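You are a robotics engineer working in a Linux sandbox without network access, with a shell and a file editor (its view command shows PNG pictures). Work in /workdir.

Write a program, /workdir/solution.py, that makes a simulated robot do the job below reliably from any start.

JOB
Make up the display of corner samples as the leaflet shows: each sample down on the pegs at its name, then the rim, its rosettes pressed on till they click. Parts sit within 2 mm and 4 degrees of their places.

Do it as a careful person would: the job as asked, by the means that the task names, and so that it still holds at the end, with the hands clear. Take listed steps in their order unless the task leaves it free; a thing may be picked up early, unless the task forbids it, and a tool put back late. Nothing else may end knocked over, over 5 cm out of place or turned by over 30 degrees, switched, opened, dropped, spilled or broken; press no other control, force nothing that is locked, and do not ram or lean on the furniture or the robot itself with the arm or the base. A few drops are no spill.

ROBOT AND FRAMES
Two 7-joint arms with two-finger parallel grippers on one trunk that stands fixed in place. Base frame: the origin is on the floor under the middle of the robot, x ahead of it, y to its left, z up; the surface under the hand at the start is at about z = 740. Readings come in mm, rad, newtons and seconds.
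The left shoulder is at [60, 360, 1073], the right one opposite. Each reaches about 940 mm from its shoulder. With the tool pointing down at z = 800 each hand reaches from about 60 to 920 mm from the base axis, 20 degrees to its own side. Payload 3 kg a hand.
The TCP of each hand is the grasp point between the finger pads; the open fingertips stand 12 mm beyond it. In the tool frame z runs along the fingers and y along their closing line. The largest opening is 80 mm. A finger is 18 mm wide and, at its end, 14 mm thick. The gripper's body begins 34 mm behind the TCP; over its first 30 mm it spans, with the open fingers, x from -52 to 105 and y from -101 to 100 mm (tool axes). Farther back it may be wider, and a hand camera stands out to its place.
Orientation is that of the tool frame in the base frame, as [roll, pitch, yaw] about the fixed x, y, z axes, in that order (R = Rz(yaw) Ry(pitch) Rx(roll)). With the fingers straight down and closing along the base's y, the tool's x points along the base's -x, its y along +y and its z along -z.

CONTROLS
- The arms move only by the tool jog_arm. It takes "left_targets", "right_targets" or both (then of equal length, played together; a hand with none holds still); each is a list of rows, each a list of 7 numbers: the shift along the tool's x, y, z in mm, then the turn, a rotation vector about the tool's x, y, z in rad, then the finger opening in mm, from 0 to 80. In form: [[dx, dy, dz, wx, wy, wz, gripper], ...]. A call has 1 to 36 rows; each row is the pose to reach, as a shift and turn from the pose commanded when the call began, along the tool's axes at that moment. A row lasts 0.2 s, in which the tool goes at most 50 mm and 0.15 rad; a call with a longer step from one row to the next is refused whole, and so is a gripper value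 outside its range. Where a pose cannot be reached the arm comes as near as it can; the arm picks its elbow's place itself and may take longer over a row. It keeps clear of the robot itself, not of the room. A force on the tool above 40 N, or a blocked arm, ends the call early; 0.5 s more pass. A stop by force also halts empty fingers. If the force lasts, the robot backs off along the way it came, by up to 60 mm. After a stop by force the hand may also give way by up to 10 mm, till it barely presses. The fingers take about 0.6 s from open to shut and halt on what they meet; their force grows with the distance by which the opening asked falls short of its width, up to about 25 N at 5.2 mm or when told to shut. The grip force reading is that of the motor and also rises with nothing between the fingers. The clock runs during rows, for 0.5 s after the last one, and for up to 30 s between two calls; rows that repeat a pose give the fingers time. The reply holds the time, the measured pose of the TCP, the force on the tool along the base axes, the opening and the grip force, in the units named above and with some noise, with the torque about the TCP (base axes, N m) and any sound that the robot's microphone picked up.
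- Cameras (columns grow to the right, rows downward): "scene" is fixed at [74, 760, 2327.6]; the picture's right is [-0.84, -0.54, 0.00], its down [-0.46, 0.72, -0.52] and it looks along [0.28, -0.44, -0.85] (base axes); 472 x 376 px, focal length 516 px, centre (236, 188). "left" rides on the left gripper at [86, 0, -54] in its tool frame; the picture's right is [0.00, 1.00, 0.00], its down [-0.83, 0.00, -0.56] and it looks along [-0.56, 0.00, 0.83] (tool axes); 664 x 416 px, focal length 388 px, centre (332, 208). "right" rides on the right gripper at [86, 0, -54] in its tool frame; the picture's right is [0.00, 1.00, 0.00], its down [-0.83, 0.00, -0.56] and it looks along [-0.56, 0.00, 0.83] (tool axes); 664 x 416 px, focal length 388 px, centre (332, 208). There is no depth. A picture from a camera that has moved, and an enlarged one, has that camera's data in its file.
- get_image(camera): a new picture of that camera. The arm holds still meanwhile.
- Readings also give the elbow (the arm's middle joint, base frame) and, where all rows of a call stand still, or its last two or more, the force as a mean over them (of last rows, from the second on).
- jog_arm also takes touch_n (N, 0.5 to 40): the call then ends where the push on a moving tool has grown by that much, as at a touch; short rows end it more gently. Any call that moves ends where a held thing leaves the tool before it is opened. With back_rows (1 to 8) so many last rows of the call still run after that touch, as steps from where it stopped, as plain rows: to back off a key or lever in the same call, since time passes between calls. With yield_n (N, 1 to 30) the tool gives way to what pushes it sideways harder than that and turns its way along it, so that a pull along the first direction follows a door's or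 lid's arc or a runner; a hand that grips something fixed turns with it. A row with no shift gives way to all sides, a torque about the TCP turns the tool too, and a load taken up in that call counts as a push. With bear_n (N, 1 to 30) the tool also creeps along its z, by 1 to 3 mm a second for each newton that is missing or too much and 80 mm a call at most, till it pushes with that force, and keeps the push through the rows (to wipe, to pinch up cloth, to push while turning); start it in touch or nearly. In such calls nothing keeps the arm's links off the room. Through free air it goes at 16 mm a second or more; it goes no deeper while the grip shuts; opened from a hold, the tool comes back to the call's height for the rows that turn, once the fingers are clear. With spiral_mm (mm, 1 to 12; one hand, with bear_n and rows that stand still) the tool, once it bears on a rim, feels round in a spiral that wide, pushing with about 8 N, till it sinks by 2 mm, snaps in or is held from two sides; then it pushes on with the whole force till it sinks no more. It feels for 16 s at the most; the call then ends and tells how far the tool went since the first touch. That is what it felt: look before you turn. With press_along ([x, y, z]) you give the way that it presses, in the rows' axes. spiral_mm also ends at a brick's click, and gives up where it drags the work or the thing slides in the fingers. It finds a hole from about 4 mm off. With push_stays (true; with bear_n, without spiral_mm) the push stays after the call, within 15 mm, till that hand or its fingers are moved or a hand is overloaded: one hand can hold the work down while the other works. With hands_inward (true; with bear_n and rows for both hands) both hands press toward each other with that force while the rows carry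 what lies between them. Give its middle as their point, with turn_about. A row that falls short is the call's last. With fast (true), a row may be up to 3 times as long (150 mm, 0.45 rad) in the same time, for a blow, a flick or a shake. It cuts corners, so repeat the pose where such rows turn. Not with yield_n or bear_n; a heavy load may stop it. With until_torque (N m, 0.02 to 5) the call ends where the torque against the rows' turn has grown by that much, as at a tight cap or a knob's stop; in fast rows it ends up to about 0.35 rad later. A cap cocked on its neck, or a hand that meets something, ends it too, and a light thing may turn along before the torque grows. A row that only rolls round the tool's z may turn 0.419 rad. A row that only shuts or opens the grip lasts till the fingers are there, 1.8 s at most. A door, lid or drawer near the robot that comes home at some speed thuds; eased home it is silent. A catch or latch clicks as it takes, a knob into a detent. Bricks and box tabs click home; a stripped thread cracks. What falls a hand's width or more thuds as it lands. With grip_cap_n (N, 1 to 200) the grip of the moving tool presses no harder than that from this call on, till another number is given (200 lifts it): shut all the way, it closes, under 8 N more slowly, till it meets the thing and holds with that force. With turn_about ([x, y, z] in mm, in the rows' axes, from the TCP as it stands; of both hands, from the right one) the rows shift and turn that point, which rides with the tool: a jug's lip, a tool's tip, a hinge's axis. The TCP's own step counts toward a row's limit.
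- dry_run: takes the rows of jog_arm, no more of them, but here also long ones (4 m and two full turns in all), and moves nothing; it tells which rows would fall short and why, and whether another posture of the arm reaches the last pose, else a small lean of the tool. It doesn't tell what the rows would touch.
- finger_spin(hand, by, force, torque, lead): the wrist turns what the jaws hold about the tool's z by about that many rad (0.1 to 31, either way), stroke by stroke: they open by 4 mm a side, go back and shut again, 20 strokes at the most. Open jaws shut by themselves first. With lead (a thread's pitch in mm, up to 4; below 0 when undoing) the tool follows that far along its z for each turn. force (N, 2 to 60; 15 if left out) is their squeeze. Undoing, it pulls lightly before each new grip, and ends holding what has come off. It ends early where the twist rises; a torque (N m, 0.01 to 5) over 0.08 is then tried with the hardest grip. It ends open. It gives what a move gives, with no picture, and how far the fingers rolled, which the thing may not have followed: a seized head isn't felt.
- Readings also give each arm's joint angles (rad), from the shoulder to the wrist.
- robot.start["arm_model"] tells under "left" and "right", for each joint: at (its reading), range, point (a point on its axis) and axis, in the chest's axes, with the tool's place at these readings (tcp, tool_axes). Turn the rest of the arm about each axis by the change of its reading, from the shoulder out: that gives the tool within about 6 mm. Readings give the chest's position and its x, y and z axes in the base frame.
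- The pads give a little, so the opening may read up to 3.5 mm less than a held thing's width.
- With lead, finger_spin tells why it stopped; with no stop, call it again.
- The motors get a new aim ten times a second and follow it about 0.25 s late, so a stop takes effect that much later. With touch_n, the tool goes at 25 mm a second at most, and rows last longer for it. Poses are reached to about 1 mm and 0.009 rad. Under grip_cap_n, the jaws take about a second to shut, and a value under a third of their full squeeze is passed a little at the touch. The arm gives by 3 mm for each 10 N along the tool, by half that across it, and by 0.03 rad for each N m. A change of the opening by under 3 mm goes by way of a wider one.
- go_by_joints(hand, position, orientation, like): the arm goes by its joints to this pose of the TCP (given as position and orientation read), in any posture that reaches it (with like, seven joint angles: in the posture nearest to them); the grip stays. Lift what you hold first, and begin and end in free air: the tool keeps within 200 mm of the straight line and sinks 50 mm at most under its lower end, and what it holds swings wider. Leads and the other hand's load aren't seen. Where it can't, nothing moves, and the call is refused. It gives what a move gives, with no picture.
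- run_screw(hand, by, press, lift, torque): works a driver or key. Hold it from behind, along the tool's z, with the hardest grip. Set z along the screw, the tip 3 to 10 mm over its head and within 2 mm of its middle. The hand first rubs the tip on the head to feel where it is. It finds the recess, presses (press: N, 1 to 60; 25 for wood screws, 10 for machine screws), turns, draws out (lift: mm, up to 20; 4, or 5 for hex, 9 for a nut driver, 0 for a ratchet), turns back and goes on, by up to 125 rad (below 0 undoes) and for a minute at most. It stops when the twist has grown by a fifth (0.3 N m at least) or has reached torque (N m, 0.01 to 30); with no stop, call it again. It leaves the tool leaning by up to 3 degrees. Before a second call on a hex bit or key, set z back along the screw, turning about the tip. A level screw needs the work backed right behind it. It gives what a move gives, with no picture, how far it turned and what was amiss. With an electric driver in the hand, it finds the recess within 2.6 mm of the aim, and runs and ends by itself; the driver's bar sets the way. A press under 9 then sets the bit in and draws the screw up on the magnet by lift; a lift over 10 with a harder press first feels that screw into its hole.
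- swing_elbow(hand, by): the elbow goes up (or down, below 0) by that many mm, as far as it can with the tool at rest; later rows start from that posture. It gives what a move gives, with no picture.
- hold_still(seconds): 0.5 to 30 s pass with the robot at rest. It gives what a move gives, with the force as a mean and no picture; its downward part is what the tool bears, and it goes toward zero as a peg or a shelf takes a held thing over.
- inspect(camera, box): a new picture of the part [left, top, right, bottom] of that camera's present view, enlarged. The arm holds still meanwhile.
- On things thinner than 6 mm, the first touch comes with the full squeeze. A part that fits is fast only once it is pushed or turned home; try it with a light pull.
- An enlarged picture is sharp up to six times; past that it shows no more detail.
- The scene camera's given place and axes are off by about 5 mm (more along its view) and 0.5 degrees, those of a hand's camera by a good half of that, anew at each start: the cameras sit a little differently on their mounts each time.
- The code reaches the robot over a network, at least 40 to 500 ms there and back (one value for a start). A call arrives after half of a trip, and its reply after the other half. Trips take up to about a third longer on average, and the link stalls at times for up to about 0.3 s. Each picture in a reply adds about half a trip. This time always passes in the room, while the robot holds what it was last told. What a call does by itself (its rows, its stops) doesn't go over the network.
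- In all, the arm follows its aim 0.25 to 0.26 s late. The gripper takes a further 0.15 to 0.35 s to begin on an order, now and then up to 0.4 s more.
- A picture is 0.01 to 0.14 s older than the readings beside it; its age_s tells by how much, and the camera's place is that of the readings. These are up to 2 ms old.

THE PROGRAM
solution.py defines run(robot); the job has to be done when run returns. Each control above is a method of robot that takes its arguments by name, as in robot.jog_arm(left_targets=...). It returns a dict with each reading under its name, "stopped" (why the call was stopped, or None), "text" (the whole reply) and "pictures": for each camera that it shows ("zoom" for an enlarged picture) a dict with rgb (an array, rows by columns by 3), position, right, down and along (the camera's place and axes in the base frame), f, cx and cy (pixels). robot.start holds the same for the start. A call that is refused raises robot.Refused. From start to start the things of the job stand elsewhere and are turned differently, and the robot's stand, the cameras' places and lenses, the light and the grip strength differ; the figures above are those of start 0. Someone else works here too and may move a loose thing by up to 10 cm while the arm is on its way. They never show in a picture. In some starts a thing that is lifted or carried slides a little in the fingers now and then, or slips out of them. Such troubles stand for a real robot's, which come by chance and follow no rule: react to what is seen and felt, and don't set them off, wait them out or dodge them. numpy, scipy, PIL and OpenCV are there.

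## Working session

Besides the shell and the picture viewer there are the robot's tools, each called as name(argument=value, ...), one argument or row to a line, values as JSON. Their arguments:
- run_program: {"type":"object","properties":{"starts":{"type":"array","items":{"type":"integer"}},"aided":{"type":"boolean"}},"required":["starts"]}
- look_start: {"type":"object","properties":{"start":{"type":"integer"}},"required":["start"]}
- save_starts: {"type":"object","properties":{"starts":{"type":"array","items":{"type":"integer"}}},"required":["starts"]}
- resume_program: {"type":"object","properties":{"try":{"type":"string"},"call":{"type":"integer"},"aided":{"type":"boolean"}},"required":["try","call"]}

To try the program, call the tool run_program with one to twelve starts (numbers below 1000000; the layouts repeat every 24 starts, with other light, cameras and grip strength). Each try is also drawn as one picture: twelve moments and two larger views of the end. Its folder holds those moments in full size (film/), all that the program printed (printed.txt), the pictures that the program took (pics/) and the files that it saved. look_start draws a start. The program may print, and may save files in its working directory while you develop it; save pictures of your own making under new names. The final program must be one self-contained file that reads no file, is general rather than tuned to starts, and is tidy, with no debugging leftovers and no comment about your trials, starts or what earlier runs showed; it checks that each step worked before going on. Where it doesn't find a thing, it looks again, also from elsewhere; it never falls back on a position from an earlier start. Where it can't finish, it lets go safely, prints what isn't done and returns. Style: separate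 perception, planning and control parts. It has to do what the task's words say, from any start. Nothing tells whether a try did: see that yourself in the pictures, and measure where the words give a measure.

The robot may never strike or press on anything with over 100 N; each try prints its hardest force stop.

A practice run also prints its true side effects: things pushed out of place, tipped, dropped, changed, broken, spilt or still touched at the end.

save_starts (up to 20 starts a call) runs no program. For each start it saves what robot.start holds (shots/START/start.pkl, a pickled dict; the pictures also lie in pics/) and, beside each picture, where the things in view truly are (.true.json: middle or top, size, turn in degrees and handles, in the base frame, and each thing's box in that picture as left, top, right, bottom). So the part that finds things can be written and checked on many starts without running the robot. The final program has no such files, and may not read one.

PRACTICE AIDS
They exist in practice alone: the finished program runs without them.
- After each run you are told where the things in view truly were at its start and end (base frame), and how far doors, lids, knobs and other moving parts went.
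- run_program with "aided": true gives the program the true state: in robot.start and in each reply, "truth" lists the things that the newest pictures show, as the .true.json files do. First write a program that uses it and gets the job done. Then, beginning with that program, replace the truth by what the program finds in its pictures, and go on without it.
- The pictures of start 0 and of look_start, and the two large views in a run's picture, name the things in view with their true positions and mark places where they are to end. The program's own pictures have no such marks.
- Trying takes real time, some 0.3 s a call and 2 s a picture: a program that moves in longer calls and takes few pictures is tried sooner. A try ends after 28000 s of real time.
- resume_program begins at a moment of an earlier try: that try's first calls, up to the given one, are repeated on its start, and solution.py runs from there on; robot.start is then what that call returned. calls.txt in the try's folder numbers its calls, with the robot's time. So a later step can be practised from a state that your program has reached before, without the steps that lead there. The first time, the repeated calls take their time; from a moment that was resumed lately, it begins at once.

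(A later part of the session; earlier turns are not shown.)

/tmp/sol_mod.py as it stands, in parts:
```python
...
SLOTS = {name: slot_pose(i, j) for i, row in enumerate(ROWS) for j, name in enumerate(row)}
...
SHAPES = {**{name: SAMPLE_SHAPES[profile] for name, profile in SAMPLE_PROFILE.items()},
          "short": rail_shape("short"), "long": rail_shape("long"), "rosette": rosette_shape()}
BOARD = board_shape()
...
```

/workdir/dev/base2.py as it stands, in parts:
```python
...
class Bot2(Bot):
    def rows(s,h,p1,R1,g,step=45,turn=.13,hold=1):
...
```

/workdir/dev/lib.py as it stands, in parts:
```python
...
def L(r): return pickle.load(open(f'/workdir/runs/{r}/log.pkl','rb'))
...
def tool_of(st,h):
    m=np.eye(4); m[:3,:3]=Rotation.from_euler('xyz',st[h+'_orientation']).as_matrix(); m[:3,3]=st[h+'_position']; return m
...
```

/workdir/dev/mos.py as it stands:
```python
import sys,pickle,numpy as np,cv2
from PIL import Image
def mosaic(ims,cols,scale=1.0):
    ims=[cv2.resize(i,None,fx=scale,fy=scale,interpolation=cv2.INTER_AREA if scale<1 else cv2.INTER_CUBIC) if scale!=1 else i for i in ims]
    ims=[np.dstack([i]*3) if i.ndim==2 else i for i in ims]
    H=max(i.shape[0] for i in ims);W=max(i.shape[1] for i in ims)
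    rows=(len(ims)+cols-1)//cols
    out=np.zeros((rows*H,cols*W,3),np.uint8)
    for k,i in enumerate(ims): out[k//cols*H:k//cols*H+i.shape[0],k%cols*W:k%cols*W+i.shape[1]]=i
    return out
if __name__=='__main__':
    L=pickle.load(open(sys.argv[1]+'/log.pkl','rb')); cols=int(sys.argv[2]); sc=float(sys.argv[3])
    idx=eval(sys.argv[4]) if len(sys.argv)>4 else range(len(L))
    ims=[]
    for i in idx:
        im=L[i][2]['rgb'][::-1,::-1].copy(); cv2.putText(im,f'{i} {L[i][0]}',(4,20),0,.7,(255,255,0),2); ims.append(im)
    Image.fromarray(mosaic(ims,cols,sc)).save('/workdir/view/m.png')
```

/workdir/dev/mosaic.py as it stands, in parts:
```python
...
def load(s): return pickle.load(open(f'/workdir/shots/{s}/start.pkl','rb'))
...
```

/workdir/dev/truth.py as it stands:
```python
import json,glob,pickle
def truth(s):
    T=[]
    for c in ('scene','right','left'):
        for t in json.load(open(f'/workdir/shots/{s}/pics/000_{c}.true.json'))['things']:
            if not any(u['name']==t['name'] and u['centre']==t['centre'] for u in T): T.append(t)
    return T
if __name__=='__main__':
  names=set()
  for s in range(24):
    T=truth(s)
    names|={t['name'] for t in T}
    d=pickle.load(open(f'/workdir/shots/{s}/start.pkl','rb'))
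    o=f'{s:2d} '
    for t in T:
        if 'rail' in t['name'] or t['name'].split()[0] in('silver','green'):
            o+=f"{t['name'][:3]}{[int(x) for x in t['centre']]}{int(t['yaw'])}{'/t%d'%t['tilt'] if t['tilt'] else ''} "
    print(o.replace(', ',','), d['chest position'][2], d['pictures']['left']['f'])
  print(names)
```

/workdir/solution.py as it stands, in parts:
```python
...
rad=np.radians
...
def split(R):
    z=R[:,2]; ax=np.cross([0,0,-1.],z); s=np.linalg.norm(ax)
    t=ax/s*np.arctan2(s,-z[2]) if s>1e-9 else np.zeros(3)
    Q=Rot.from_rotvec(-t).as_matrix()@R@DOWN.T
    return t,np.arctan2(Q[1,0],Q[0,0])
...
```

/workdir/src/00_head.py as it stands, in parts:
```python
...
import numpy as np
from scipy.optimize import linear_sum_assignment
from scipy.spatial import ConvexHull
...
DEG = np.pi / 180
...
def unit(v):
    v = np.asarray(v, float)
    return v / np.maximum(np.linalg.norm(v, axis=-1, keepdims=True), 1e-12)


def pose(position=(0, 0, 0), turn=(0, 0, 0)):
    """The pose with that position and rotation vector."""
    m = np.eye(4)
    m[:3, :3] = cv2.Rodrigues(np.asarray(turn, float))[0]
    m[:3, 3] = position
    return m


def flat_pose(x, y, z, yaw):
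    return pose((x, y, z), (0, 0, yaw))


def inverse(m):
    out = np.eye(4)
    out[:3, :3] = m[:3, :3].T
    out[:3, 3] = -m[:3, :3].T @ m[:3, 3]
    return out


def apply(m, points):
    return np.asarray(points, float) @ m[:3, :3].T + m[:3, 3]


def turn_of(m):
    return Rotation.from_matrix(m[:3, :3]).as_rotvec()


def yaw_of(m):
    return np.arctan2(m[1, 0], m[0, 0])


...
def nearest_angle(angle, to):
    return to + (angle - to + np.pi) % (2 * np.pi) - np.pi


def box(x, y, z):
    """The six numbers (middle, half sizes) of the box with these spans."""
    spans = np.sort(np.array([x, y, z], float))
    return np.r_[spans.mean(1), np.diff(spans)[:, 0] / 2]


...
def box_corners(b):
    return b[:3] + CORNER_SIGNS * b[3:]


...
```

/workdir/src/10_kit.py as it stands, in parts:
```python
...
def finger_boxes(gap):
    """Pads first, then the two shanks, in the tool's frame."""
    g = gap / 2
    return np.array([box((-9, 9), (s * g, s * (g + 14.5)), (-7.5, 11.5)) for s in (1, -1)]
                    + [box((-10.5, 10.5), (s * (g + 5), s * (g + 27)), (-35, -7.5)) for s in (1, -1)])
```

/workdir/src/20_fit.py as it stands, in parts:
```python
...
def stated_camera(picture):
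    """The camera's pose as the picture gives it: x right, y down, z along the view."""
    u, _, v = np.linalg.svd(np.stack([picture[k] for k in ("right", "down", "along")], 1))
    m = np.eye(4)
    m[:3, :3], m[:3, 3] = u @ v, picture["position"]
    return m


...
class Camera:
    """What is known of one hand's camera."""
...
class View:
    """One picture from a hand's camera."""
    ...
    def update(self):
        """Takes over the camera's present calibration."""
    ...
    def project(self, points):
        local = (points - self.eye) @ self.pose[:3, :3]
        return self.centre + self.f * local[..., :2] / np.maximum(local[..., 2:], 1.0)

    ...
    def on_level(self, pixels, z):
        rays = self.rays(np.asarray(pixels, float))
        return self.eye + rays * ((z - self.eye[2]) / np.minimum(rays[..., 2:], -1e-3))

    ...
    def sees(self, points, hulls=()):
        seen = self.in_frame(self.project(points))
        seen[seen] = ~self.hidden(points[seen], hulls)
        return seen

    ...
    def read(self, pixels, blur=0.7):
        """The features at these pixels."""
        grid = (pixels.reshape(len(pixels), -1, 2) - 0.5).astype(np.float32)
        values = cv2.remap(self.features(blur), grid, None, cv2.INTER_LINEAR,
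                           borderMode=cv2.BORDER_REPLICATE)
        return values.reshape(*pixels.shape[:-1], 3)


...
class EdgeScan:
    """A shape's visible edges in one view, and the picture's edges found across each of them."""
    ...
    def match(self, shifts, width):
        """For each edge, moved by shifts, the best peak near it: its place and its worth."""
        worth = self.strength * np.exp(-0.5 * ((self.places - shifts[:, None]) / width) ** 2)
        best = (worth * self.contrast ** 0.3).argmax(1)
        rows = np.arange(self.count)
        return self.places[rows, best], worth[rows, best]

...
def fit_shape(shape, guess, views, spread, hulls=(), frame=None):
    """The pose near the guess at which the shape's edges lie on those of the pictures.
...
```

View /workdir/view/m.png

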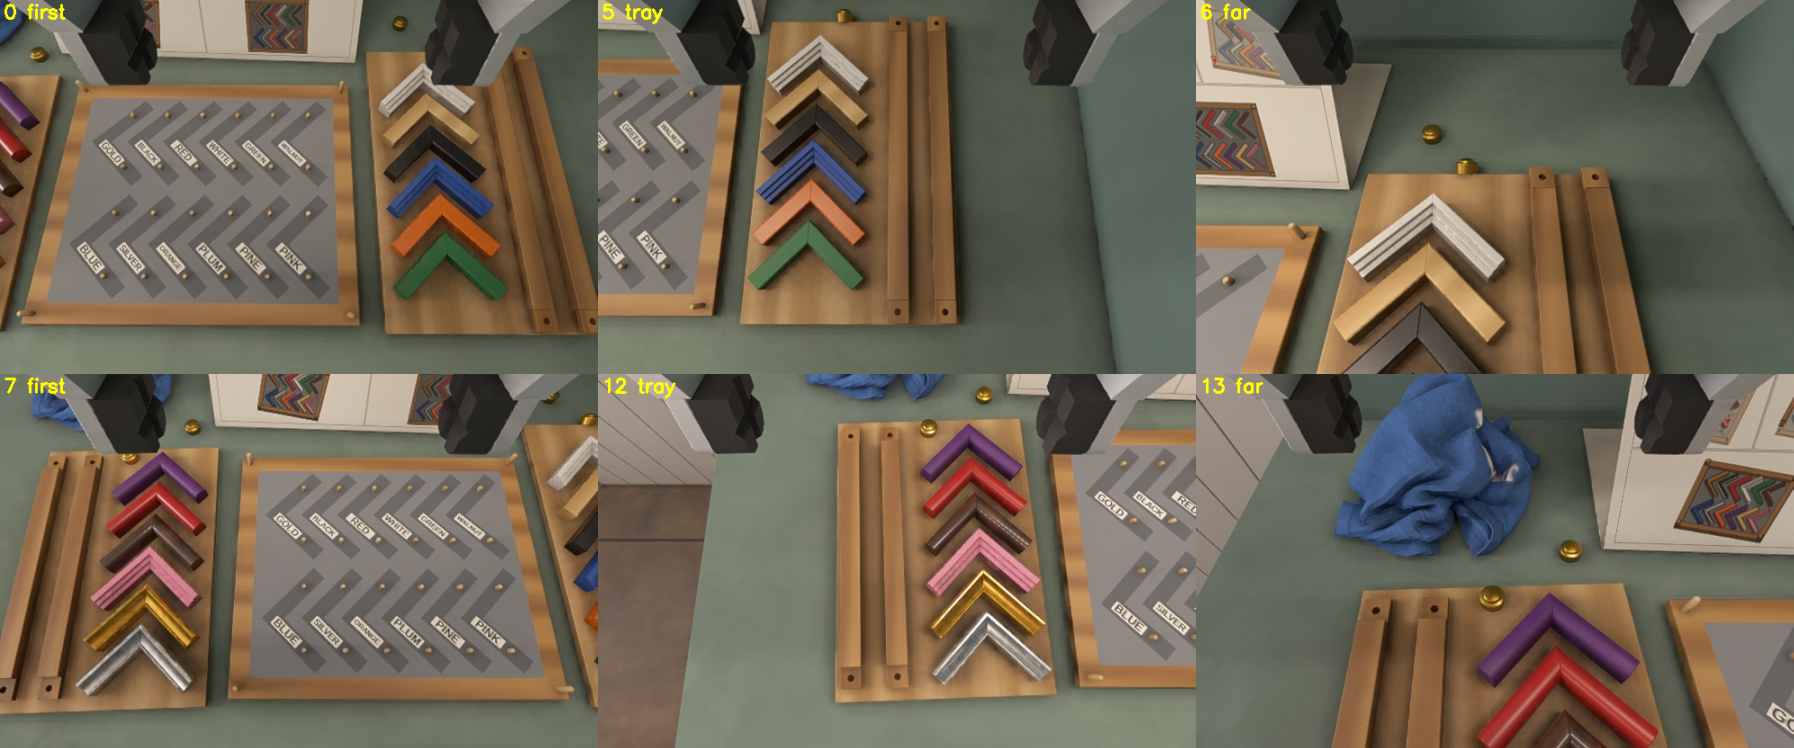

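```bash
cd /workdir && python3 - <<'E'
import re
p='src/00_head.py'; s=open(p).read()
s=s.replace("from scipy.optimize import linear_sum_assignment","from scipy.optimize import least_squares, linear_sum_assignment")
open(p,'w').write(s)
E
cat > src/25_board.py <<'E'
# ======================================================================================
# Perception: the board, and the cameras' calibration on it
# ======================================================================================

class Grid:
    """A level raster: rows run along the base's x, columns along its y."""

    def __init__(self, low, high, cell):
        self.low, self.cell = np.asarray(low, float), cell
        self.shape = tuple(np.maximum(np.ceil((high - self.low) / cell), 1).astype(int))

    def points(self, z):
        index = np.stack(np.indices(self.shape), -1)
        return np.dstack([self.low + index * self.cell, np.full(self.shape, z)])

    def index(self, points):
        return (np.asarray(points)[..., :2] - self.low) / self.cell

    def fill(self, image, corners, value):
        outline = cv2.convexHull(np.rint(self.index(corners)[:, ::-1] * 16).astype(np.int32))
        cv2.fillConvexPoly(image, outline, value, shift=4)


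def grid_under(view, z, cell):
    """The raster that covers what a view shows of the level z, as far as it shows it well."""
    corners = view.on_level(view.size * [[0, 0], [0, 1], [1, 0], [1, 1]], z)[:, :2]
    reach = 1.5 * (view.eye[2] - z)
    corners = np.clip(corners, view.eye[:2] - reach, view.eye[:2] + reach)
    return Grid(corners.min(0), corners.max(0), cell)


def top_view(view, grid, z):
    """The view's features laid out on the level z, and where it has any."""
    points = grid.points(z)
    pixels = view.project(points)
    clear = np.ones(view.rgb.shape[:2], np.uint8)
    for finger in finger_boxes(view.gap) + [0, 0, 0, 1.5, 1.5, 1.5]:
        outline = view.project(apply(view.tool, box_corners(finger)))
        cv2.fillConvexPoly(clear, cv2.convexHull(outline.astype(np.int32)), 0)
    valid = cv2.remap(clear, (pixels - 0.5).astype(np.float32), None, cv2.INTER_NEAREST) > 0
    valid &= (points - view.eye) @ view.pose[:3, 2] > 1
    blur = max(0.7, round(0.8 * grid.cell * view.f / (view.eye[2] - z)) / 2)
    return view.read(pixels, blur), valid


def board_pattern(yaw, cell):
    """A small picture of the empty board turned by yaw: brightness, and wood against felt."""
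    grid = Grid((-240, -240), (241, 241), cell)
    light, wood = np.zeros(grid.shape, np.float32), np.zeros(grid.shape, np.float32)

    def paint(image, where, b, value):
        grid.fill(image, apply(flat_pose(0, 0, 0, yaw) @ where, box_corners(b)), value)

    paint(wood, np.eye(4), BOARD.boxes[0], 1)
    paint(wood, np.eye(4), BOARD.boxes[0] - [0, 0, 0, 21, 21, 0], -0.3)
    for slot in SLOTS.values():
        for leg in SHAPES["black"].boxes:
            paint(light, slot, leg, -1)
        paint(light, slot, box((13, 63), (2, 16), (0, 1)), 2)
    return [cv2.GaussianBlur(image - image.mean() * (image != 0) / (image != 0).mean(), (0, 0), 1)
            for image in (light, wood)]


def find_board(views, z):
    """The fit of the board, looked for near the level z."""
    best = (-np.inf,)
    for view in views:
        grid = grid_under(view, z, 4.0)
        values, valid = top_view(view, grid, z)
        light = np.clip(values[..., 0] - cv2.medianBlur(values[..., 0], 5), -0.2, 0.2)
        warmth = values[..., 1] - values[..., 2]
        warmth = np.clip(warmth - np.median(warmth[valid]), -0.3, 0.3)
        for yaw in np.arange(-180, 180, 3) * DEG:
            score = sum(cv2.filter2D(image * valid * share, -1, pattern, borderType=cv2.BORDER_CONSTANT)
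                        for image, share, pattern in zip((light, warmth), (1, 0.2), board_pattern(yaw, 4.0)))
            peak = np.unravel_index(score.argmax(), score.shape)
            if score[peak] > best[0]:
                best = (score[peak], view, flat_pose(*grid.points(z)[peak], yaw))
    return fit_shape(BOARD, best[2], [best[1]], [7, 7, 12, 0.01, 0.01, 0.04])


def felt_colour(view, board):
    """The camera's red, green and blue on the strip of felt between the two rows."""
    points = apply(board, [(0, y, 0) for y in np.arange(-150, 150, 3.0)])
    pixels = view.project(points[view.sees(points)]).astype(int)
    return view.rgb[pixels[:, 1], pixels[:, 0]]


def calibrate(views, board):
    """Sets each camera's error so that all its views show one level board. Gives the board."""
    cameras = list({id(view.camera): view.camera for view in views}.values())
    sightings = []
    for view in views:
        own = fit_shape(BOARD, board, [view], [8, 8, 8, 0.02, 0.02, 0.03])
        if own.quality > 0.5 and own.seen > 500:
            scan = EdgeScan(view, BOARD, own.pose, (), 2.0)
            places, worth = scan.match(np.zeros(scan.count), max(0.8, 0.4 * np.median(scan.scale)))
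            sightings.append((view, scan, scan.pixels + scan.across * places[:, None], worth))

    def unpack(x):
        errors = {id(c): pose(*e.reshape(2, 3)) for c, e in zip(cameras, x[4:].reshape(-1, 6))}
        return flat_pose(*board[:3, 3] + x[:3], yaw_of(board) + x[3]), errors

    def residuals(x):
        where, errors = unpack(x)
        out = [0.3 * (x[4:].reshape(-1, 6) / [3, 3, 3, 0.006, 0.006, 0.006]).ravel()]
        for view, scan, pixels, worth in sightings:
            eye = pose(-view.camera.shift) @ view.stated @ errors[id(view.camera)]
            local = apply(inverse(eye) @ where, scan.local)
            miss = view.centre + view.f * local[:, :2] / local[:, 2:] - pixels
            out.append((miss * scan.across).sum(1) * worth)
        return np.concatenate(out)

    start = np.zeros(4 + 6 * len(cameras))
    rough = least_squares(residuals, start, x_scale="jac").x
    result = least_squares(residuals, rough, loss="soft_l1", f_scale=0.3, x_scale="jac")
    where, errors = unpack(result.x)
    for camera in cameras:
        camera.error = errors[id(camera)]
    for view in views:
        view.update()
    for camera in cameras:
        felt = [felt_colour(view, where) for view in views if view.camera is camera]
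        camera.white = np.median(np.vstack(felt), axis=0)
    return where, np.sqrt(np.mean(result.fun ** 2)), len(sightings)


def camera_from(pairs):
    """A camera's stated mount, from pairs of the tool's pose and the camera's stated pose."""
    tools, cameras = (np.array(poses) for poses in zip(*pairs))
    terms = np.vstack([np.c_[tool[:3, :3], np.eye(3)] for tool in tools] + [0.05 * np.eye(6)[3:]])
    solution = np.linalg.lstsq(terms, np.r_[(cameras - tools)[:, :3, 3].ravel(), 0, 0, 0])[0]
    turns = Rotation.from_matrix([(inverse(t) @ c)[:3, :3] for t, c in pairs])
    return Camera(pose(solution[:3], turns.mean().as_rotvec()), solution[3:])


E
cat > dev/t_board.py <<'E'
from lib import *
out={}
for s in (0,2,4,5,6,7,16,18,19,20,21,22):
    l=L(f'009_start{s}'); t0=time.time()
    cams={h:camera_from([(tool_of(e[3],h),stated_camera(e[2])) for e in l if e[1]==h]) for h in('left','right')}
    V=[View(e[2],cams[e[1]],80) for e in l]
    f=find_board([V[0],V[7]],754.5); t1=time.time()
    b,rms,n=calibrate([V[i] for i in (0,1,2,3,7,8,9,10)],f.pose)
    print(s,round(f.quality,2),f.pose[:3,3],b[:3,3],round(yaw_of(b)/DEG,2),round(rms,2),n,round(t1-t0,1),round(time.time()-t1,1))
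    for h,c in cams.items(): print('    ',h,c.mount[:3,3],c.shift,c.error[:3,3],turn_of(c.error)/DEG,c.white)
    out[s]=(cams,b)
pickle.dump(out,open('cals.pkl','wb'))
E
cd dev && python3 t_board.py
```

```text
0 0.84 [653.86 -66.65 757.57] [654.75 -66.   754.41] 0.0 0.2 8 1.2 0.6
     left [ 86.2    0.01 -53.95] [ 1.65 -0.37  0.25] [ 0.97 -0.18  3.28] [ 0.04 -0.04 -0.11] [127. 120. 115.]
     right [ 86.35   0.03 -54.6 ] [0.18 0.34 0.09] [-2.67  0.41  2.43] [-0.1   0.12 -0.15] [123. 117. 111.]
2 0.79 [653.11  30.63 754.36] [655.22  34.3  754.55] -0.18 0.19 8 1.2 0.5
     left [ 86.06  -0.04 -54.22] [ 0.13 -1.42  0.05] [2.42 1.52 0.14] [-0.09  0.17  0.46] [163. 153. 150.]
     right [ 86.58  -0.   -54.58] [0.62 0.17 0.09] [-0.25  2.1  -1.39] [ 0.31  0.37 -0.  ] [161. 153. 149.]
4 0.84 [656.06 -16.52 753.36] [654.86 -16.05 754.57] 0.03 0.11 8 1.2 0.5
     left [ 86.14   0.03 -53.73] [ 0.36 -1.18  0.42] [ 1.38 -0.38 -1.68] [ 0.03 -0.1   0.15] [121. 119. 115.]
     right [ 86.19  -0.02 -54.24] [0.28 0.11 0.32] [-0.56 -0.53 -1.75] [ 0.28 -0.16 -0.04] [121. 114. 107.]
5 0.86 [ 658.89 -116.75  751.96] [ 654.81 -116.08  753.76] -0.09 0.17 8 1.2 0.5
     left [ 86.9   -0.02 -53.58] [0.12 1.03 0.05] [3.39 4.1  0.32] [-0.04  0.05  0.51] [99. 91. 87.]
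     right [ 86.06  -0.04 -53.87] [-0.21  0.11  0.7 ] [-1.49 -2.85 -2.95] [0.13 0.28 0.41] [99. 95. 94.]
6 0.84 [652.55 -68.02 755.1 ] [654.5  -66.21 754.15] 0.02 0.14 8 1.2 0.5
     left [ 86.32   0.04 -54.37] [ 1.57 -0.63 -0.19] [0.69 2.35 1.07] [ 0.17  0.16 -0.25] [129. 119. 116.]
     right [ 86.1    0.07 -54.19] [0.18 0.3  0.67] [-0.37 -0.18  2.92] [-0.16 -0.54 -0.01] [104.  99.  95.]
7 0.86 [ 655.99 -170.24  752.26] [ 654.95 -166.42  754.59] -0.06 2.92 8 1.2 0.5
     left [ 86.34   0.11 -54.58] [-1.32  0.34 -0.45] [-3.13 -2.73  1.36] [ 0.07 -0.34  0.29] [110. 105.  99.]
     right [ 86.2    0.03 -53.94] [-0.09 -0.4   0.64] [ 1.4  -0.19 -2.64] [-0.    0.3  -0.07] [106. 101.  96.]
16 0.83 [ 655.92 -113.14  750.6 ] [ 654.89 -115.93  754.2 ] -0.08 0.15 8 1.2 0.5
     left [ 86.25   0.04 -54.27] [ 0.89  1.22 -0.08] [ 1.76 -0.44 -1.31] [0.07 0.49 0.29] [122. 115. 109.]
     right [ 86.21  -0.08 -54.38] [-0.32  0.35  0.28] [-0.87 -0.48 -4.35] [-0.08 -0.25 -0.05] [120. 111. 102.]
18 0.86 [ 655.29 -117.98  751.45] [ 654.97 -115.99  754.07] 0.02 0.14 8 1.2 0.5
     left [ 86.16   0.   -54.25] [-0.84  1.05  0.02] [-0.65 -0.3   0.29] [-0.19  0.01  0.04] [110. 108. 103.]
     right [ 86.17   0.08 -54.05] [-0.41 -0.17  0.55] [ 0.6   2.32 -2.85] [ 0.24  0.17 -0.01] [106. 103.  96.]
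19 0.84 [653.23  28.7  755.66] [654.55  34.06 754.33] -0.01 0.16 8 1.3 0.5
     left [ 86.11  -0.09 -53.54] [ 0.01 -1.43  0.71] [3.17 0.31 1.45] [-0.07  0.3  -0.01] [109. 100.  93.]
     right [ 86.24  -0.05 -54.49] [ 0.32 -0.08  0.12] [0.92 0.08 3.66] [ 0.1  -0.11  0.28] [108.  100.   93.5]
20 0.87 [652.65 -16.36 753.51] [654.75 -15.85 754.06] -0.05 0.15 8 4.5 0.5
     left [ 86.09  -0.07 -54.09] [ 1.2  -0.07  0.12] [-0.28  2.08 -0.24] [-0.01  0.11 -0.09] [104.5  99.   92. ]
     right [ 86.21  -0.09 -54.32] [0.11 0.33 0.25] [ 0.35 -1.34  3.77] [0.02 0.12 0.12] [104. 101.  96.]
21 0.81 [706.16 -14.83 760.46] [705.14 -16.01 754.62] -0.02 0.16 8 1.2 0.5
     left [ 86.24  -0.16 -54.43] [-1.39  0.41 -0.27] [-3.28 -0.21 -1.75] [-0.09  0.28  0.21] [117. 111. 105.]
     right [ 86.08  -0.08 -53.3 ] [-0.17 -0.42  1.35] [-0.17 -0.55  4.56] [ 0.34 -0.13  0.14] [113. 104.  98.]
22 0.83 [655.18  30.73 754.11] [654.73  33.6  754.54] -0.05 0.14 8 1.2 0.4
     left [ 86.14   0.02 -53.59] [0.17 1.16 0.54] [ 2.19  0.28 -0.74] [0.04 0.07 0.13] [112.5 108.  103. ]
     right [ 88.65   0.1  -52.63] [-0.22  0.01  0.38] [1.95 6.44 4.43] [ 0.05 -0.16  0.02] [116.5 104.   94. ]
```

```bash
cd /workdir && python3 - <<'E'
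import pickle
d=pickle.load(open('shots/0/start.pkl','rb'))
print([k for k in d])
for h in('left','right'):
    m=d['arm_model'][h]
    print(h, type(m), m if not isinstance(m,dict) else {k:(v if k!='joints' else '') for k,v in m.items()})
    if isinstance(m,dict) and 'joints' in m:
        for j in m['joints']: print(j)
for s in range(24):
    d=pickle.load(open(f'shots/{s}/start.pkl','rb')); print(s,d['chest position'],d['chest axes'][0],d['left_position'],d['right_position'])
E
```

```text
['stopped', 'text', 'time_s', 'left_position', 'left_orientation', 'left_contact_force', 'left_ft_torque', 'left_finger_gap', 'left_gripper_force', 'left_joint angles', 'left_elbow', 'right_position', 'right_orientation', 'right_contact_force', 'right_ft_torque', 'right_finger_gap', 'right_gripper_force', 'right_joint angles', 'right_elbow', 'chest position', 'chest axes', 'pictures', 'arm_model']
left <class 'dict'> {'at': [0.15621, -0.20996, 0.08849, 2.31291, 0.02129, 1.03795, 0.2323], 'range': [[-2.86234, 2.86234], [-1.72788, 1.72788], [-2.86234, 2.86234], [0.10472, 3.03687], [-2.86234, 2.86234], [-0.57596, 3.12414], [-3.64774, 2.07694]], 'point': [[60.0, 360.0, 0.0], [60.0, 360.0, 0.0], [-5.0, 370.2, 309.1], [73.2, 350.5, 326.2], [435.5, 263.2, 202.2], [435.5, 263.2, 202.2], [521.2, 243.0, 95.2]], 'axis': [[0.0, 0.0, -1.0], [0.1556, 0.9878, 0.0], [0.2058, -0.0324, -0.9781], [0.2403, 0.9705, 0.0184], [-0.8383, 0.1979, 0.508], [0.2298, 0.9732, 0.0], [0.0, 0.0, 1.0]], 'slides': [False, False, False, False, False, False, False], 'tcp': [521.1, 243.0, -4.8], 'tool_axes': [[-1.0, -0.0004, 0.0], [-0.0004, 1.0, 0.0], [0.0, 0.0, -1.0]]}
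right <class 'dict'> {'at': [0.24696, -0.12741, 0.09093, 2.24572, 0.01361, 1.02294, 0.32952], 'range': [[-2.86234, 2.86234], [-1.72788, 1.72788], [-2.86234, 2.86234], [0.10472, 3.03687], [-2.86234, 2.86234], [-0.57596, 3.12414], [-3.64774, 2.07694]], 'point': [[60.0, -360.0, 0.0], [60.0, -360.0, 0.0], [21.1, -369.8, 313.4], [98.3, -342.6, 323.9], [448.6, -221.5, 194.2], [448.6, -221.5, 194.2], [531.9, -192.9, 87.2]], 'axis': [[0.0, 0.0, 1.0], [-0.2444, 0.9697, 0.0], [-0.1232, -0.0311, 0.9919], [-0.3306, 0.9437, -0.0115], [0.8075, 0.2766, -0.521], [-0.324, 0.9461, 0.0], [-0.0001, 0.0, -1.0]], 'slides': [False, False, False, False, False, False, False], 'tcp': [531.9, -192.9, -12.8], 'tool_axes': [[-1.0, -0.0005, 0.0001], [-0.0005, 1.0, 0.0], [-0.0001, 0.0, -1.0]]}
0 [-0.1, 0.1, 1072.9] [1.0, 0.0004, 0.0] [521.1, 243.1, 1068.1] [532.0, -192.7, 1060.3]
1 [0.0, 0.1, 1072.9] [1.0, 0.0004, 0.0] [556.7, 266.8, 1037.1] [508.8, -213.8, 1000.6]
2 [-0.2, 0.1, 1072.9] [1.0, 0.0004, 0.0] [524.5, 402.9, 1014.0] [506.0, -154.1, 1008.6]
3 [0.1, -0.0, 1072.9] [1.0, 0.0, 0.0] [513.1, 219.5, 1052.0] [499.7, -191.3, 1071.7]
4 [-0.0, 0.0, 1072.9] [1.0, 0.0, 0.0] [486.3, 275.8, 1017.5] [619.7, -177.0, 988.0]
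5 [0.0, -0.2, 1073.0] [1.0, 0.0, 0.0] [585.4, 165.4, 1073.8] [636.9, -241.7, 1037.2]
6 [0.0, 0.0, 1073.2] [1.0, 0.0, 0.0] [624.6, 282.7, 1069.4] [595.9, -309.1, 1085.3]
7 [-0.0, 0.1, 1072.9] [1.0, 0.0, 0.0] [637.1, 209.5, 1047.6] [259.5, -594.5, 1098.5]
8 [0.0, 0.1, 1072.9] [1.0, 0.0004, 0.0] [594.8, 253.3, 980.6] [588.4, -182.4, 1054.6]
9 [0.1, 0.0, 1072.9] [1.0, 0.0, 0.0] [544.6, 271.3, 1078.9] [502.5, -149.7, 1030.6]
10 [-0.1, 0.0, 1073.0] [1.0, 0.0, 0.0] [518.2, 193.5, 1070.5] [611.0, -292.0, 1057.5]
11 [0.0, 0.0, 1073.1] [1.0, 0.0, 0.0] [505.1, 246.5, 1005.4] [542.5, -186.1, 1050.6]
12 [-0.1, -0.1, 1073.1] [1.0, 0.0, 0.0] [550.5, 140.3, 1024.1] [640.8, -236.9, 1071.4]
13 [-0.0, -0.1, 1073.0] [1.0, 0.0004, 0.0] [531.6, 221.9, 1066.9] [548.3, -206.6, 1069.0]
14 [-0.3, -0.1, 1073.0] [1.0, 0.0004, 0.0] [588.3, 206.4, 1072.1] [573.8, -241.3, 1012.2]
15 [0.2, -0.0, 1072.8] [1.0, 0.0, 0.0] [547.1, 246.3, 1053.2] [484.0, -235.7, 988.3]
16 [-0.1, 0.2, 1072.9] [1.0, 0.0, 0.0] [550.7, 205.1, 1065.0] [558.1, -327.3, 1043.2]
17 [0.0, 0.1, 1073.1] [1.0, 0.0, 0.0] [523.7, 401.1, 984.7] [584.4, -129.3, 1088.9]
18 [-0.1, 0.1, 1072.8] [1.0, 0.0004, 0.0] [544.0, 143.4, 1019.0] [542.0, -244.5, 1088.0]
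19 [0.0, -0.1, 1072.9] [1.0, 0.0004, 0.0] [471.6, 276.1, 1013.9] [506.3, -109.9, 1025.2]
20 [0.1, -0.1, 1073.0] [1.0, 0.0004, 0.0] [611.3, 316.5, 1080.2] [537.1, -172.9, 1034.9]
21 [-0.1, -0.0, 1072.9] [1.0, 0.0004, 0.0] [573.4, 360.9, 1052.6] [492.3, -217.0, 1006.6]
22 [-0.1, -0.3, 1072.9] [1.0, 0.0, 0.0] [452.4, 291.5, 1063.5] [648.0, -169.5, 1031.8]
23 [0.0, 0.2, 1073.1] [1.0, 0.0, 0.0] [477.8, 295.5, 987.8] [542.3, -137.8, 1025.4]
```

```bash
cd /workdir && cat > src/40_reach.py <<'E'
# ======================================================================================
# Planning: what a hand can reach
# ======================================================================================

SIDES = ("left", "right")
SIDE_SIGN = {"left": 1, "right": -1}            # which way along y each arm stands
DOWN = np.diag([-1.0, 1.0, -1.0, 1.0])          # the tool with its fingers straight down
WRIST_BACK, WRIST_ASIDE, WRIST_REACH = 207.0, 88.0, 719.0
TWIST_RANGE = (-119 * DEG, 209 * DEG)


def tool_pose(position, yaw, lean=(0, 0, 0)):
    """The tool pointing down, turned by yaw and then leant by a level rotation vector."""
    return pose(position, lean) @ pose(turn=yaw * UP) @ DOWN


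def lean_and_yaw(tool):
    axis = np.cross(-UP, tool[:3, 2])
    lean = unit(axis) * np.arctan2(np.linalg.norm(axis), -tool[2, 2])
    return lean, yaw_of(pose(turn=-lean) @ tool @ DOWN)


def raised(where, height):
    return pose(height * UP) @ where


@dataclass
class Reach:
    """One arm's range. Its twist is the tool's yaw, counted inward from the arm's heading."""
    side: str
    shoulder: np.ndarray

    def heading(self, tool):
        x, y, _ = tool[:3, 3] - WRIST_BACK * tool[:3, 2] - self.shoulder
        return np.arctan2(y, x)

    def twist(self, tool, near=np.mean(TWIST_RANGE)):
        return nearest_angle(SIDE_SIGN[self.side] * (self.heading(tool) - lean_and_yaw(tool)[1]), near)

    def yaw(self, tool, near=np.mean(TWIST_RANGE)):
        """The tool's yaw with as many whole turns as the wrist has there."""
        return self.heading(tool) - SIDE_SIGN[self.side] * self.twist(tool, near)

    def spare(self, tool):
        """How far inside the arm's range the pose lies; a degree of twist counts as 1 mm."""
        to_shoulder = self.shoulder - (tool[:3, 3] - WRIST_BACK * tool[:3, 2])
        along = to_shoulder @ tool[:3, 2]
        aside = np.sqrt(to_shoulder @ to_shoulder - along ** 2) - WRIST_ASIDE
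        twist = self.twist(tool)
        return min(WRIST_REACH - np.hypot(along, aside), aside - 150,
                   (twist - TWIST_RANGE[0]) / DEG, (TWIST_RANGE[1] - twist) / DEG)


E
cat > src/50_arm.py <<'E'
# ======================================================================================
# Control: one arm
# ======================================================================================

class Link:
    """The robot and its newest readings."""

    def __init__(self, robot):
        self.robot, self.readings = robot, dict(robot.start)

    def call(self, control, **arguments):
        reply = getattr(self.robot, control)(**arguments)
        self.readings.update(reply)
        return reply


class Arm:
    MAX_ROWS, MAX_TURN = 19, 0.13

    def __init__(self, link, side):
        self.link, self.side = link, side
        shoulder = np.array(link.readings["arm_model"][side]["point"][0])
        self.reach = Reach(side, link.readings["chest position"]
                           + shoulder @ np.array(link.readings["chest axes"]))
        self.opening = float(np.clip(self.gap, 0, 80))
        self.camera = camera_from([(self.pose, stated_camera(link.readings["pictures"][side]))])

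    def reading(self, name):
        return np.array(self.link.readings[f"{self.side}_{name}"], float)

    @property
    def pose(self):
        return pose(self.reading("position"),
                    Rotation.from_euler("xyz", self.reading("orientation")).as_rotvec())

    @property
    def gap(self):
        return float(self.reading("finger_gap"))

    def miss(self, target):
        """How far the tool is from the target, in mm and rad."""
        error = inverse(self.pose) @ target
        return np.linalg.norm(error[:3, 3]), np.linalg.norm(turn_of(error))

    def jog(self, poses, **options):
        steps = [inverse(self.pose) @ where for where in poses]
        rows = [[*map(float, np.r_[step[:3, 3], turn_of(step)]), self.opening] for step in steps]
        return self.link.call("jog_arm", **{f"{self.side}_targets": rows}, **options)

    def path_to(self, target, step):
        """Poses on the straight way there, turning the way that the wrist's range allows."""
        start = self.pose
        ends = [np.r_[where[:3, 3], yaw, lean_and_yaw(where)[0]] for where, yaw in (
            (start, self.reach.yaw(start, -self.reading("joint angles")[6])),
            (target, self.reach.yaw(target)))]
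        change = ends[1] - ends[0]
        turn = abs(change[3]) + np.linalg.norm(change[4:])
        count = int(max(np.linalg.norm(change[:3]) / step, turn / self.MAX_TURN)) + 1
        return [tool_pose(v[:3], v[3], v[4:]) for v in np.linspace(*ends, count + 1)[1:]]

    def move(self, target, opening=None, step=40.0, rest=1, **options):
        """Goes straight to the target and rests there for some rows. Gives the last reply."""
        if opening is not None:
            self.opening = float(opening)
        for _ in range(6):
            path = self.path_to(target, step)
            last = len(path) <= self.MAX_ROWS
            reply = self.jog(path + [target] * rest if last else path[:self.MAX_ROWS], **options)
            if last or reply["stopped"]:
                break
        return reply

    def align(self, target, tolerance=0.3):
        """Takes out what a move has left over. Tells whether the tool is at the target."""
        for _ in range(4):
            shift, turn = self.miss(target)
            if shift < tolerance and turn < tolerance / 100:
                return True
            if self.move(target, step=10, rest=3, touch_n=10)["stopped"]:
                return False
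        shift, turn = self.miss(target)
        return shift < 1.2 and turn < 0.012

    def set_fingers(self, opening):
        self.opening = float(opening)
        return self.jog([self.pose] * 3)

    def look(self, zoom=None):
        """A view from the hand's camera; zoom is a box of its picture to enlarge."""
        if zoom is None:
            picture = self.link.call("get_image", camera=self.side)["pictures"][self.side]
        else:
            picture = self.link.call("inspect", camera=self.side, box=zoom)["pictures"]["zoom"]
        return View(picture, self.camera, self.gap)


E
cat > dev/xbase.py <<'E'
import pickle
np.set_printoptions(precision=2,suppress=True,linewidth=190)
LOG=[]
ALIAS={'brown':'walnut','purple':'plum','beige':'pine'}
def tpose(t):
    n=t['name'].split()[0]; n=ALIAS.get(n,n); c=np.array(t['centre']); y=t['yaw']*DEG
    if 'sample' in t['name']:
        return n,flat_pose(c[0],c[1],t['foot_top_z'][0] if not t['tilt'] else c[2]-9,y)@pose((-42.5,-42.5,0))
    if 'rail' in t['name']: return n,flat_pose(c[0],c[1],c[2]-7,y)
    return 'rosette',flat_pose(c[0],c[1],c[2]-7,0)
def look_pose(a,t,d,yaw=0,pitch=0):
    T=pose(turn=yaw*DEG*UP)@pose(turn=(0,pitch*DEG,0))@DOWN
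    T[:3,3]=np.array(t)-apply(T@a.camera.mount,(0,0,d)); return T
def pic(a,tag,zoom=None):
    v=a.look(zoom); LOG.append((tag,a.side,v)); return v
def show(a,tag,r=None):
    print(tag,a.link.readings['time_s'],a.pose[:3,3],round(lean_and_yaw(a.pose)[1]/DEG,1),'F',a.reading('contact_force'),'T',a.reading('ft_torque'),'gap',a.gap,a.reading('gripper_force'),r and [r['stopped']]+[l for l in r['text'].split('\n') if not l.startswith(('left_','right_','chest','time','truth'))][:4])
def dump():
    pickle.dump([(t,s,dict(rgb=v.rgb.astype(np.uint8),position=v.stated[:3,3],right=v.stated[:3,0],down=v.stated[:3,1],along=v.stated[:3,2],f=v.f,cx=v.centre[0],cy=v.centre[1]),dict(gap=v.gap,cam=v.camera.__dict__)) for t,s,v in LOG],open('log.pkl','wb'))
def setup(robot):
    link=Link(robot); A={s:Arm(link,s) for s in SIDES}
    home={s:tool_pose((400,400*SIDE_SIGN[s],1080),0) for s in SIDES}
    A['left'].move(home['left']); V=[]; b=None
    for s in ('right','left'):
        a=A[s]; k=-SIDE_SIGN[s]; pairs=[]
        def v(*args):
            a.move(look_pose(a,*args),rest=6); w=pic(a,'cal'); link.call('hold_still',seconds=.5); pairs.append((a.pose,w.stated)); V.append(w); return w
        w=v([660,-70-110*k,750],430,0,15)
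        if b is None: b=find_board([w],754.5).pose
        bx,by=b[:2,3]
        v([bx-15,by-45*k,750],210,-45*k,0); v([bx-15,by-45*k,750],250,90*k,22); v([bx-50,by-45*k,750],190,150*k,0)
        c=camera_from(pairs); a.camera.mount,a.camera.shift=c.mount,c.shift
        a.move(home[s])
    for w in V: w.update()
    b,rms,n=calibrate(V,b); print('board',b[:3,3],yaw_of(b)/DEG,rms,n)
    return link,A,home,b
def fitp(name,g,views,spread,tag='',**k):
    f=fit_shape(SHAPES[name],g,views,spread,**k); d=inverse(g)@f.pose
    print('  fit',tag,name,apply(f.pose,SHAPES[name].middle)-apply(g,SHAPES[name].middle),turn_of(d)/DEG,round(f.quality,2),int(f.seen),f.doubt*[1,1,1,57,57,57]); return f.pose
E
cat > dev/x1.py <<'E'
def run(robot):
  try:
    link,A,home,board=setup(robot)
    T=dict(tpose(t) for t in robot.start['truth'])
    a=A['left']; w=A['right']; name='silver'
    G=tool_pose((70,9,14),0)
    a.move(raised(T[name]@G,120),opening=80,rest=5); v1=pic(a,'above')
    a.move(raised(T[name]@G,45),opening=40,rest=5); v2=pic(a,'hover')
    P=fitp(name,T[name],[v1,v2],[4,4,2,.01,.01,.05])
    a.align(raised(P@G,30)); show(a,'hover')
    r=a.move(P@G,step=10,touch_n=6); show(a,'down',r); a.align(P@G); pic(a,'down')
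    r=a.set_fingers(0); show(a,'shut',r)
    r=a.move(raised(P@G,40),step=15,rest=5); show(a,'lift',r); v=pic(a,'held')
    H=inverse(v.tool)@fitp(name,v.tool@inverse(G),[v],[2,2,2,.04,.04,.04],'held')
    a.move(tool_pose((520,60,1000),-90*DEG),rest=3)
    a.move(tool_pose((560,0,1000),-90*DEG,(-70*DEG,0,0)),rest=3); show(a,'shown')
    c=apply(a.pose@H,(30,30,0))
    w.move(look_pose(w,c,260,90,-35),rest=5); show(w,'w'); v=pic(w,'under'); u=v.project(c); pic(w,'underz',[int(x) for x in (u[0]-150,u[1]-94,u[0]+150,u[1]+94)])
    w.move(home['right']); a.move(tool_pose((520,60,1000),-90*DEG))
    S=board@SLOTS[name]
    a.move(raised(S@inverse(H),60)); a.move(raised(S@inverse(H),16),rest=5); v=pic(a,'over')
    H=inverse(v.tool)@fitp(name,v.tool@H,[v],[2,2,2,.04,.04,.04],'over')
    print(a.align(raised(S@inverse(H),10))); show(a,'aligned')
    r=a.move(raised(S@inverse(H),-2),step=3,touch_n=5); show(a,'placed',r); print((S@inverse(H))[:3,3]); v=pic(a,'placed')
    fitp(name,S,[v],[2,2,2,.04,.04,.04],'placed')
    r=a.set_fingers(30); show(a,'open',r)
    a.move(raised(a.pose,40),rest=5); v1=pic(a,'after')
    a.move(raised(a.pose,60),opening=80,rest=5); v2=pic(a,'after2')
    fitp(name,S,[v1,v2],[2,2,2,.04,.04,.04],'after')
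    r=robot.dry_run(left_targets=[[0,0,-50,0,0,0,80],[-900,0,-50,0,0,1.5,80]]); print({k:v for k,v in r.items() if k!='truth'})
  finally: dump()
E
cat > dev/mk.sh <<'E'
#!/bin/bash
cd /workdir; cat src/[0-9]*.py "$@" > solution.py; python3 -m py_compile solution.py
E
chmod +x dev/mk.sh; dev/mk.sh dev/xbase.py dev/x1.py
```

```text
(no output)
```

run_program(
  starts=[0],
  aided=true,
)

```text
start 0: the program ran to its end; ended at 132 s after 71 calls; force stops 0; side effects: none; picture: runs/010_start0/film.png
truly, at the start (base frame, mm): gold corner sample middle [566.0, 212.0, 761.0], turned 137.0 degrees; black corner sample middle [679.0, -346.0, 760.0], turned 135.0 degrees; red corner sample middle [702.0, 216.0, 761.0], turned 137.0 degrees; white corner sample middle [770.0, -346.0, 761.0], turned 135.0 degrees; green corner sample middle [543.0, -346.0, 760.0], turned 135.0 degrees; brown corner sample middle [656.0, 215.0, 761.0], turned 137.0 degrees; blue corner sample middle [634.0, -346.0, 761.0], turned 135.0 degrees; silver corner sample middle [520.0, 210.0, 761.0], turned 137.0 degrees; orange corner sample middle [588.0, -346.0, 760.0], turned 135.0 degrees; purple corner sample middle [747.0, 218.0, 761.0], turned 137.0 degrees; beige corner sample middle [725.0, -346.0, 760.0], turned 135.0 degrees; pink corner sample middle [611.0, 213.0, 761.0], turned 137.0 degrees; short rim rail middle [654.0, 310.0, 758.0], turned 2.0 degrees; long rim rail middle [680.0, -441.0, 758.0], turned 0.0 degrees; short rim rail middle [653.0, 358.0, 758.0], turned 2.0 degrees; long rim rail middle [680.0, -489.0, 758.0], turned 0.0 degrees
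truly, at the end (base frame, mm): gold corner sample middle [566.0, 212.0, 761.0], turned 137.0 degrees; black corner sample middle [679.0, -346.0, 760.0], turned 135.0 degrees; red corner sample middle [702.0, 216.0, 761.0], turned 137.0 degrees; white corner sample middle [770.0, -346.0, 761.0], turned 135.0 degrees; green corner sample middle [543.0, -346.0, 760.0], turned 135.0 degrees; brown corner sample middle [656.0, 215.0, 761.0], turned 137.0 degrees; blue corner sample middle [634.0, -346.0, 761.0], turned 135.0 degrees; silver corner sample middle [589.0, -23.0, 764.0], turned -135.0 degrees; orange corner sample middle [588.0, -346.0, 760.0], turned 135.0 degrees; purple corner sample middle [747.0, 218.0, 761.0], turned 137.0 degrees; beige corner sample middle [725.0, -346.0, 760.0], turned 135.0 degrees; pink corner sample middle [611.0, 213.0, 761.0], turned 137.0 degrees; short rim rail middle [654.0, 310.0, 758.0], turned 2.0 degrees; long rim rail middle [680.0, -441.0, 758.0], turned 0.0 degrees; short rim rail middle [653.0, 358.0, 758.0], turned 2.0 degrees; long rim rail middle [680.0, -489.0, 758.0], turned 0.0 degrees
board [654.77 -66.08 754.2 ] -0.01806930421496156 0.14191645730681413 8
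  fit  silver [-0.39  0.35 -0.15] [ 0.03  0.18 -0.01] 0.76 1162 [0.05 0.04 0.16 0.13 0.2  0.06]
hover 79.9 [522.2 253.7 795.1] 137.2 F [-0.1 -0.2 -0.7] T [0.   0.   0.04] gap 39.9 0.1 None
down 82.0 [522.  254.1 764.5] 136.9 F [ 0.5  0.1 -0.4] T [-0.03  0.    0.01] gap 39.9 0.1 [None, "left joints allow a turn about the tool's z of: [0.698, -6.283]"]
shut 89.8 [522.5 253.8 764.6] 136.9 F [-0.2 -0.4  0.2] T [ 0.01  0.01 -0.01] gap 17.6 25.1 [None, "left joints allow a turn about the tool's z of: [0.698, -6.283]"]
lift 92.1 [521.8 253.8 805.6] 137.2 F [-0.2 -0.7 -0.4] T [ 0.03 -0.02 -0.01] gap 17.6 25.1 [None, "left joints allow a turn about the tool's z of: [0.698, -6.283]"]
  fit held silver [ 0.18 -0.49  0.28] [ 0.38 -0.3   0.04] 0.82 398 [0.07 0.07 0.19 0.36 0.35 0.12]
shown 100.5 [561.4  -0.1 999.6] -90.0 F [-0.3  0.5 -0.8] T [-0.01  0.01  0.01] gap 17.6 25.1 None
w 105.6 [ 582.8 -140.9 1054.6] 90.3 F [-0.7  0.1  0.1] T [0.   0.01 0.  ] gap 80.0 0.0 None
  fit over silver [-0.11  0.07 -0.16] [-2.16 -0.07 -0.09] 0.78 397 [0.07 0.06 0.2  0.34 0.37 0.12]
True
aligned 123.8 [545.2 -18.7 777. ] -134.9 F [-0.2  0.7 -1.2] T [-0.02 -0.01  0.01] gap 17.6 24.7 None
placed 125.5 [545.5 -18.5 767.5] -134.9 F [-0.4  0.9  0.8] T [-0.01 -0.01 -0.01] gap 17.6 25.7 ["stopped in row 5 (left hand): the force on the tool changed by as much as was asked; the commanded pose now lies on the row's line, as far along as the tool got", "left joints allow a turn about the tool's z of: [2.618, -4.363]", "stopped in row 5 (left hand): the force on the tool changed by as much as was asked; the commanded pose now lies on the row's line, as far along as the tool got"]
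[545.76 -18.53 767.21]
  fit placed silver [-0.38  0.2   0.43] [-0.63 -0.08 -0.03] 0.78 400 [0.07 0.07 0.2  0.34 0.37 0.12]
open 127.5 [545.5 -18.5 767.5] -134.9 F [-0.5 -0.5 -0.6] T [ 0.   -0.03 -0.01] gap 29.8 0.0 [None, "left joints allow a turn about the tool's z of: [2.618, -4.363]"]
  fit after silver [-0.2  -0.45 -0.95] [ 0.61 -0.78  0.12] 0.66 1193 [0.04 0.05 0.18 0.28 0.16 0.06]
{'stopped': None, 'text': 'left hand would fall short: row 2 (row 2: the arm would meet the other arm; short by 470.0 mm and 0.785 rad; no clear posture reaches the last pose from here)', 'left hand would fall short': 'row 2 (row 2: the arm would meet the other arm; short by 470.0 mm and 0.785 rad; no clear posture reaches the last pose from here)', 'pictures': {}}
```

```bash
cd /workdir && python3 dev/mos.py runs/010_start0 3 0.9 "[9,10,11,12,13,14,15,16,17]"
```

```text
(no output)
```

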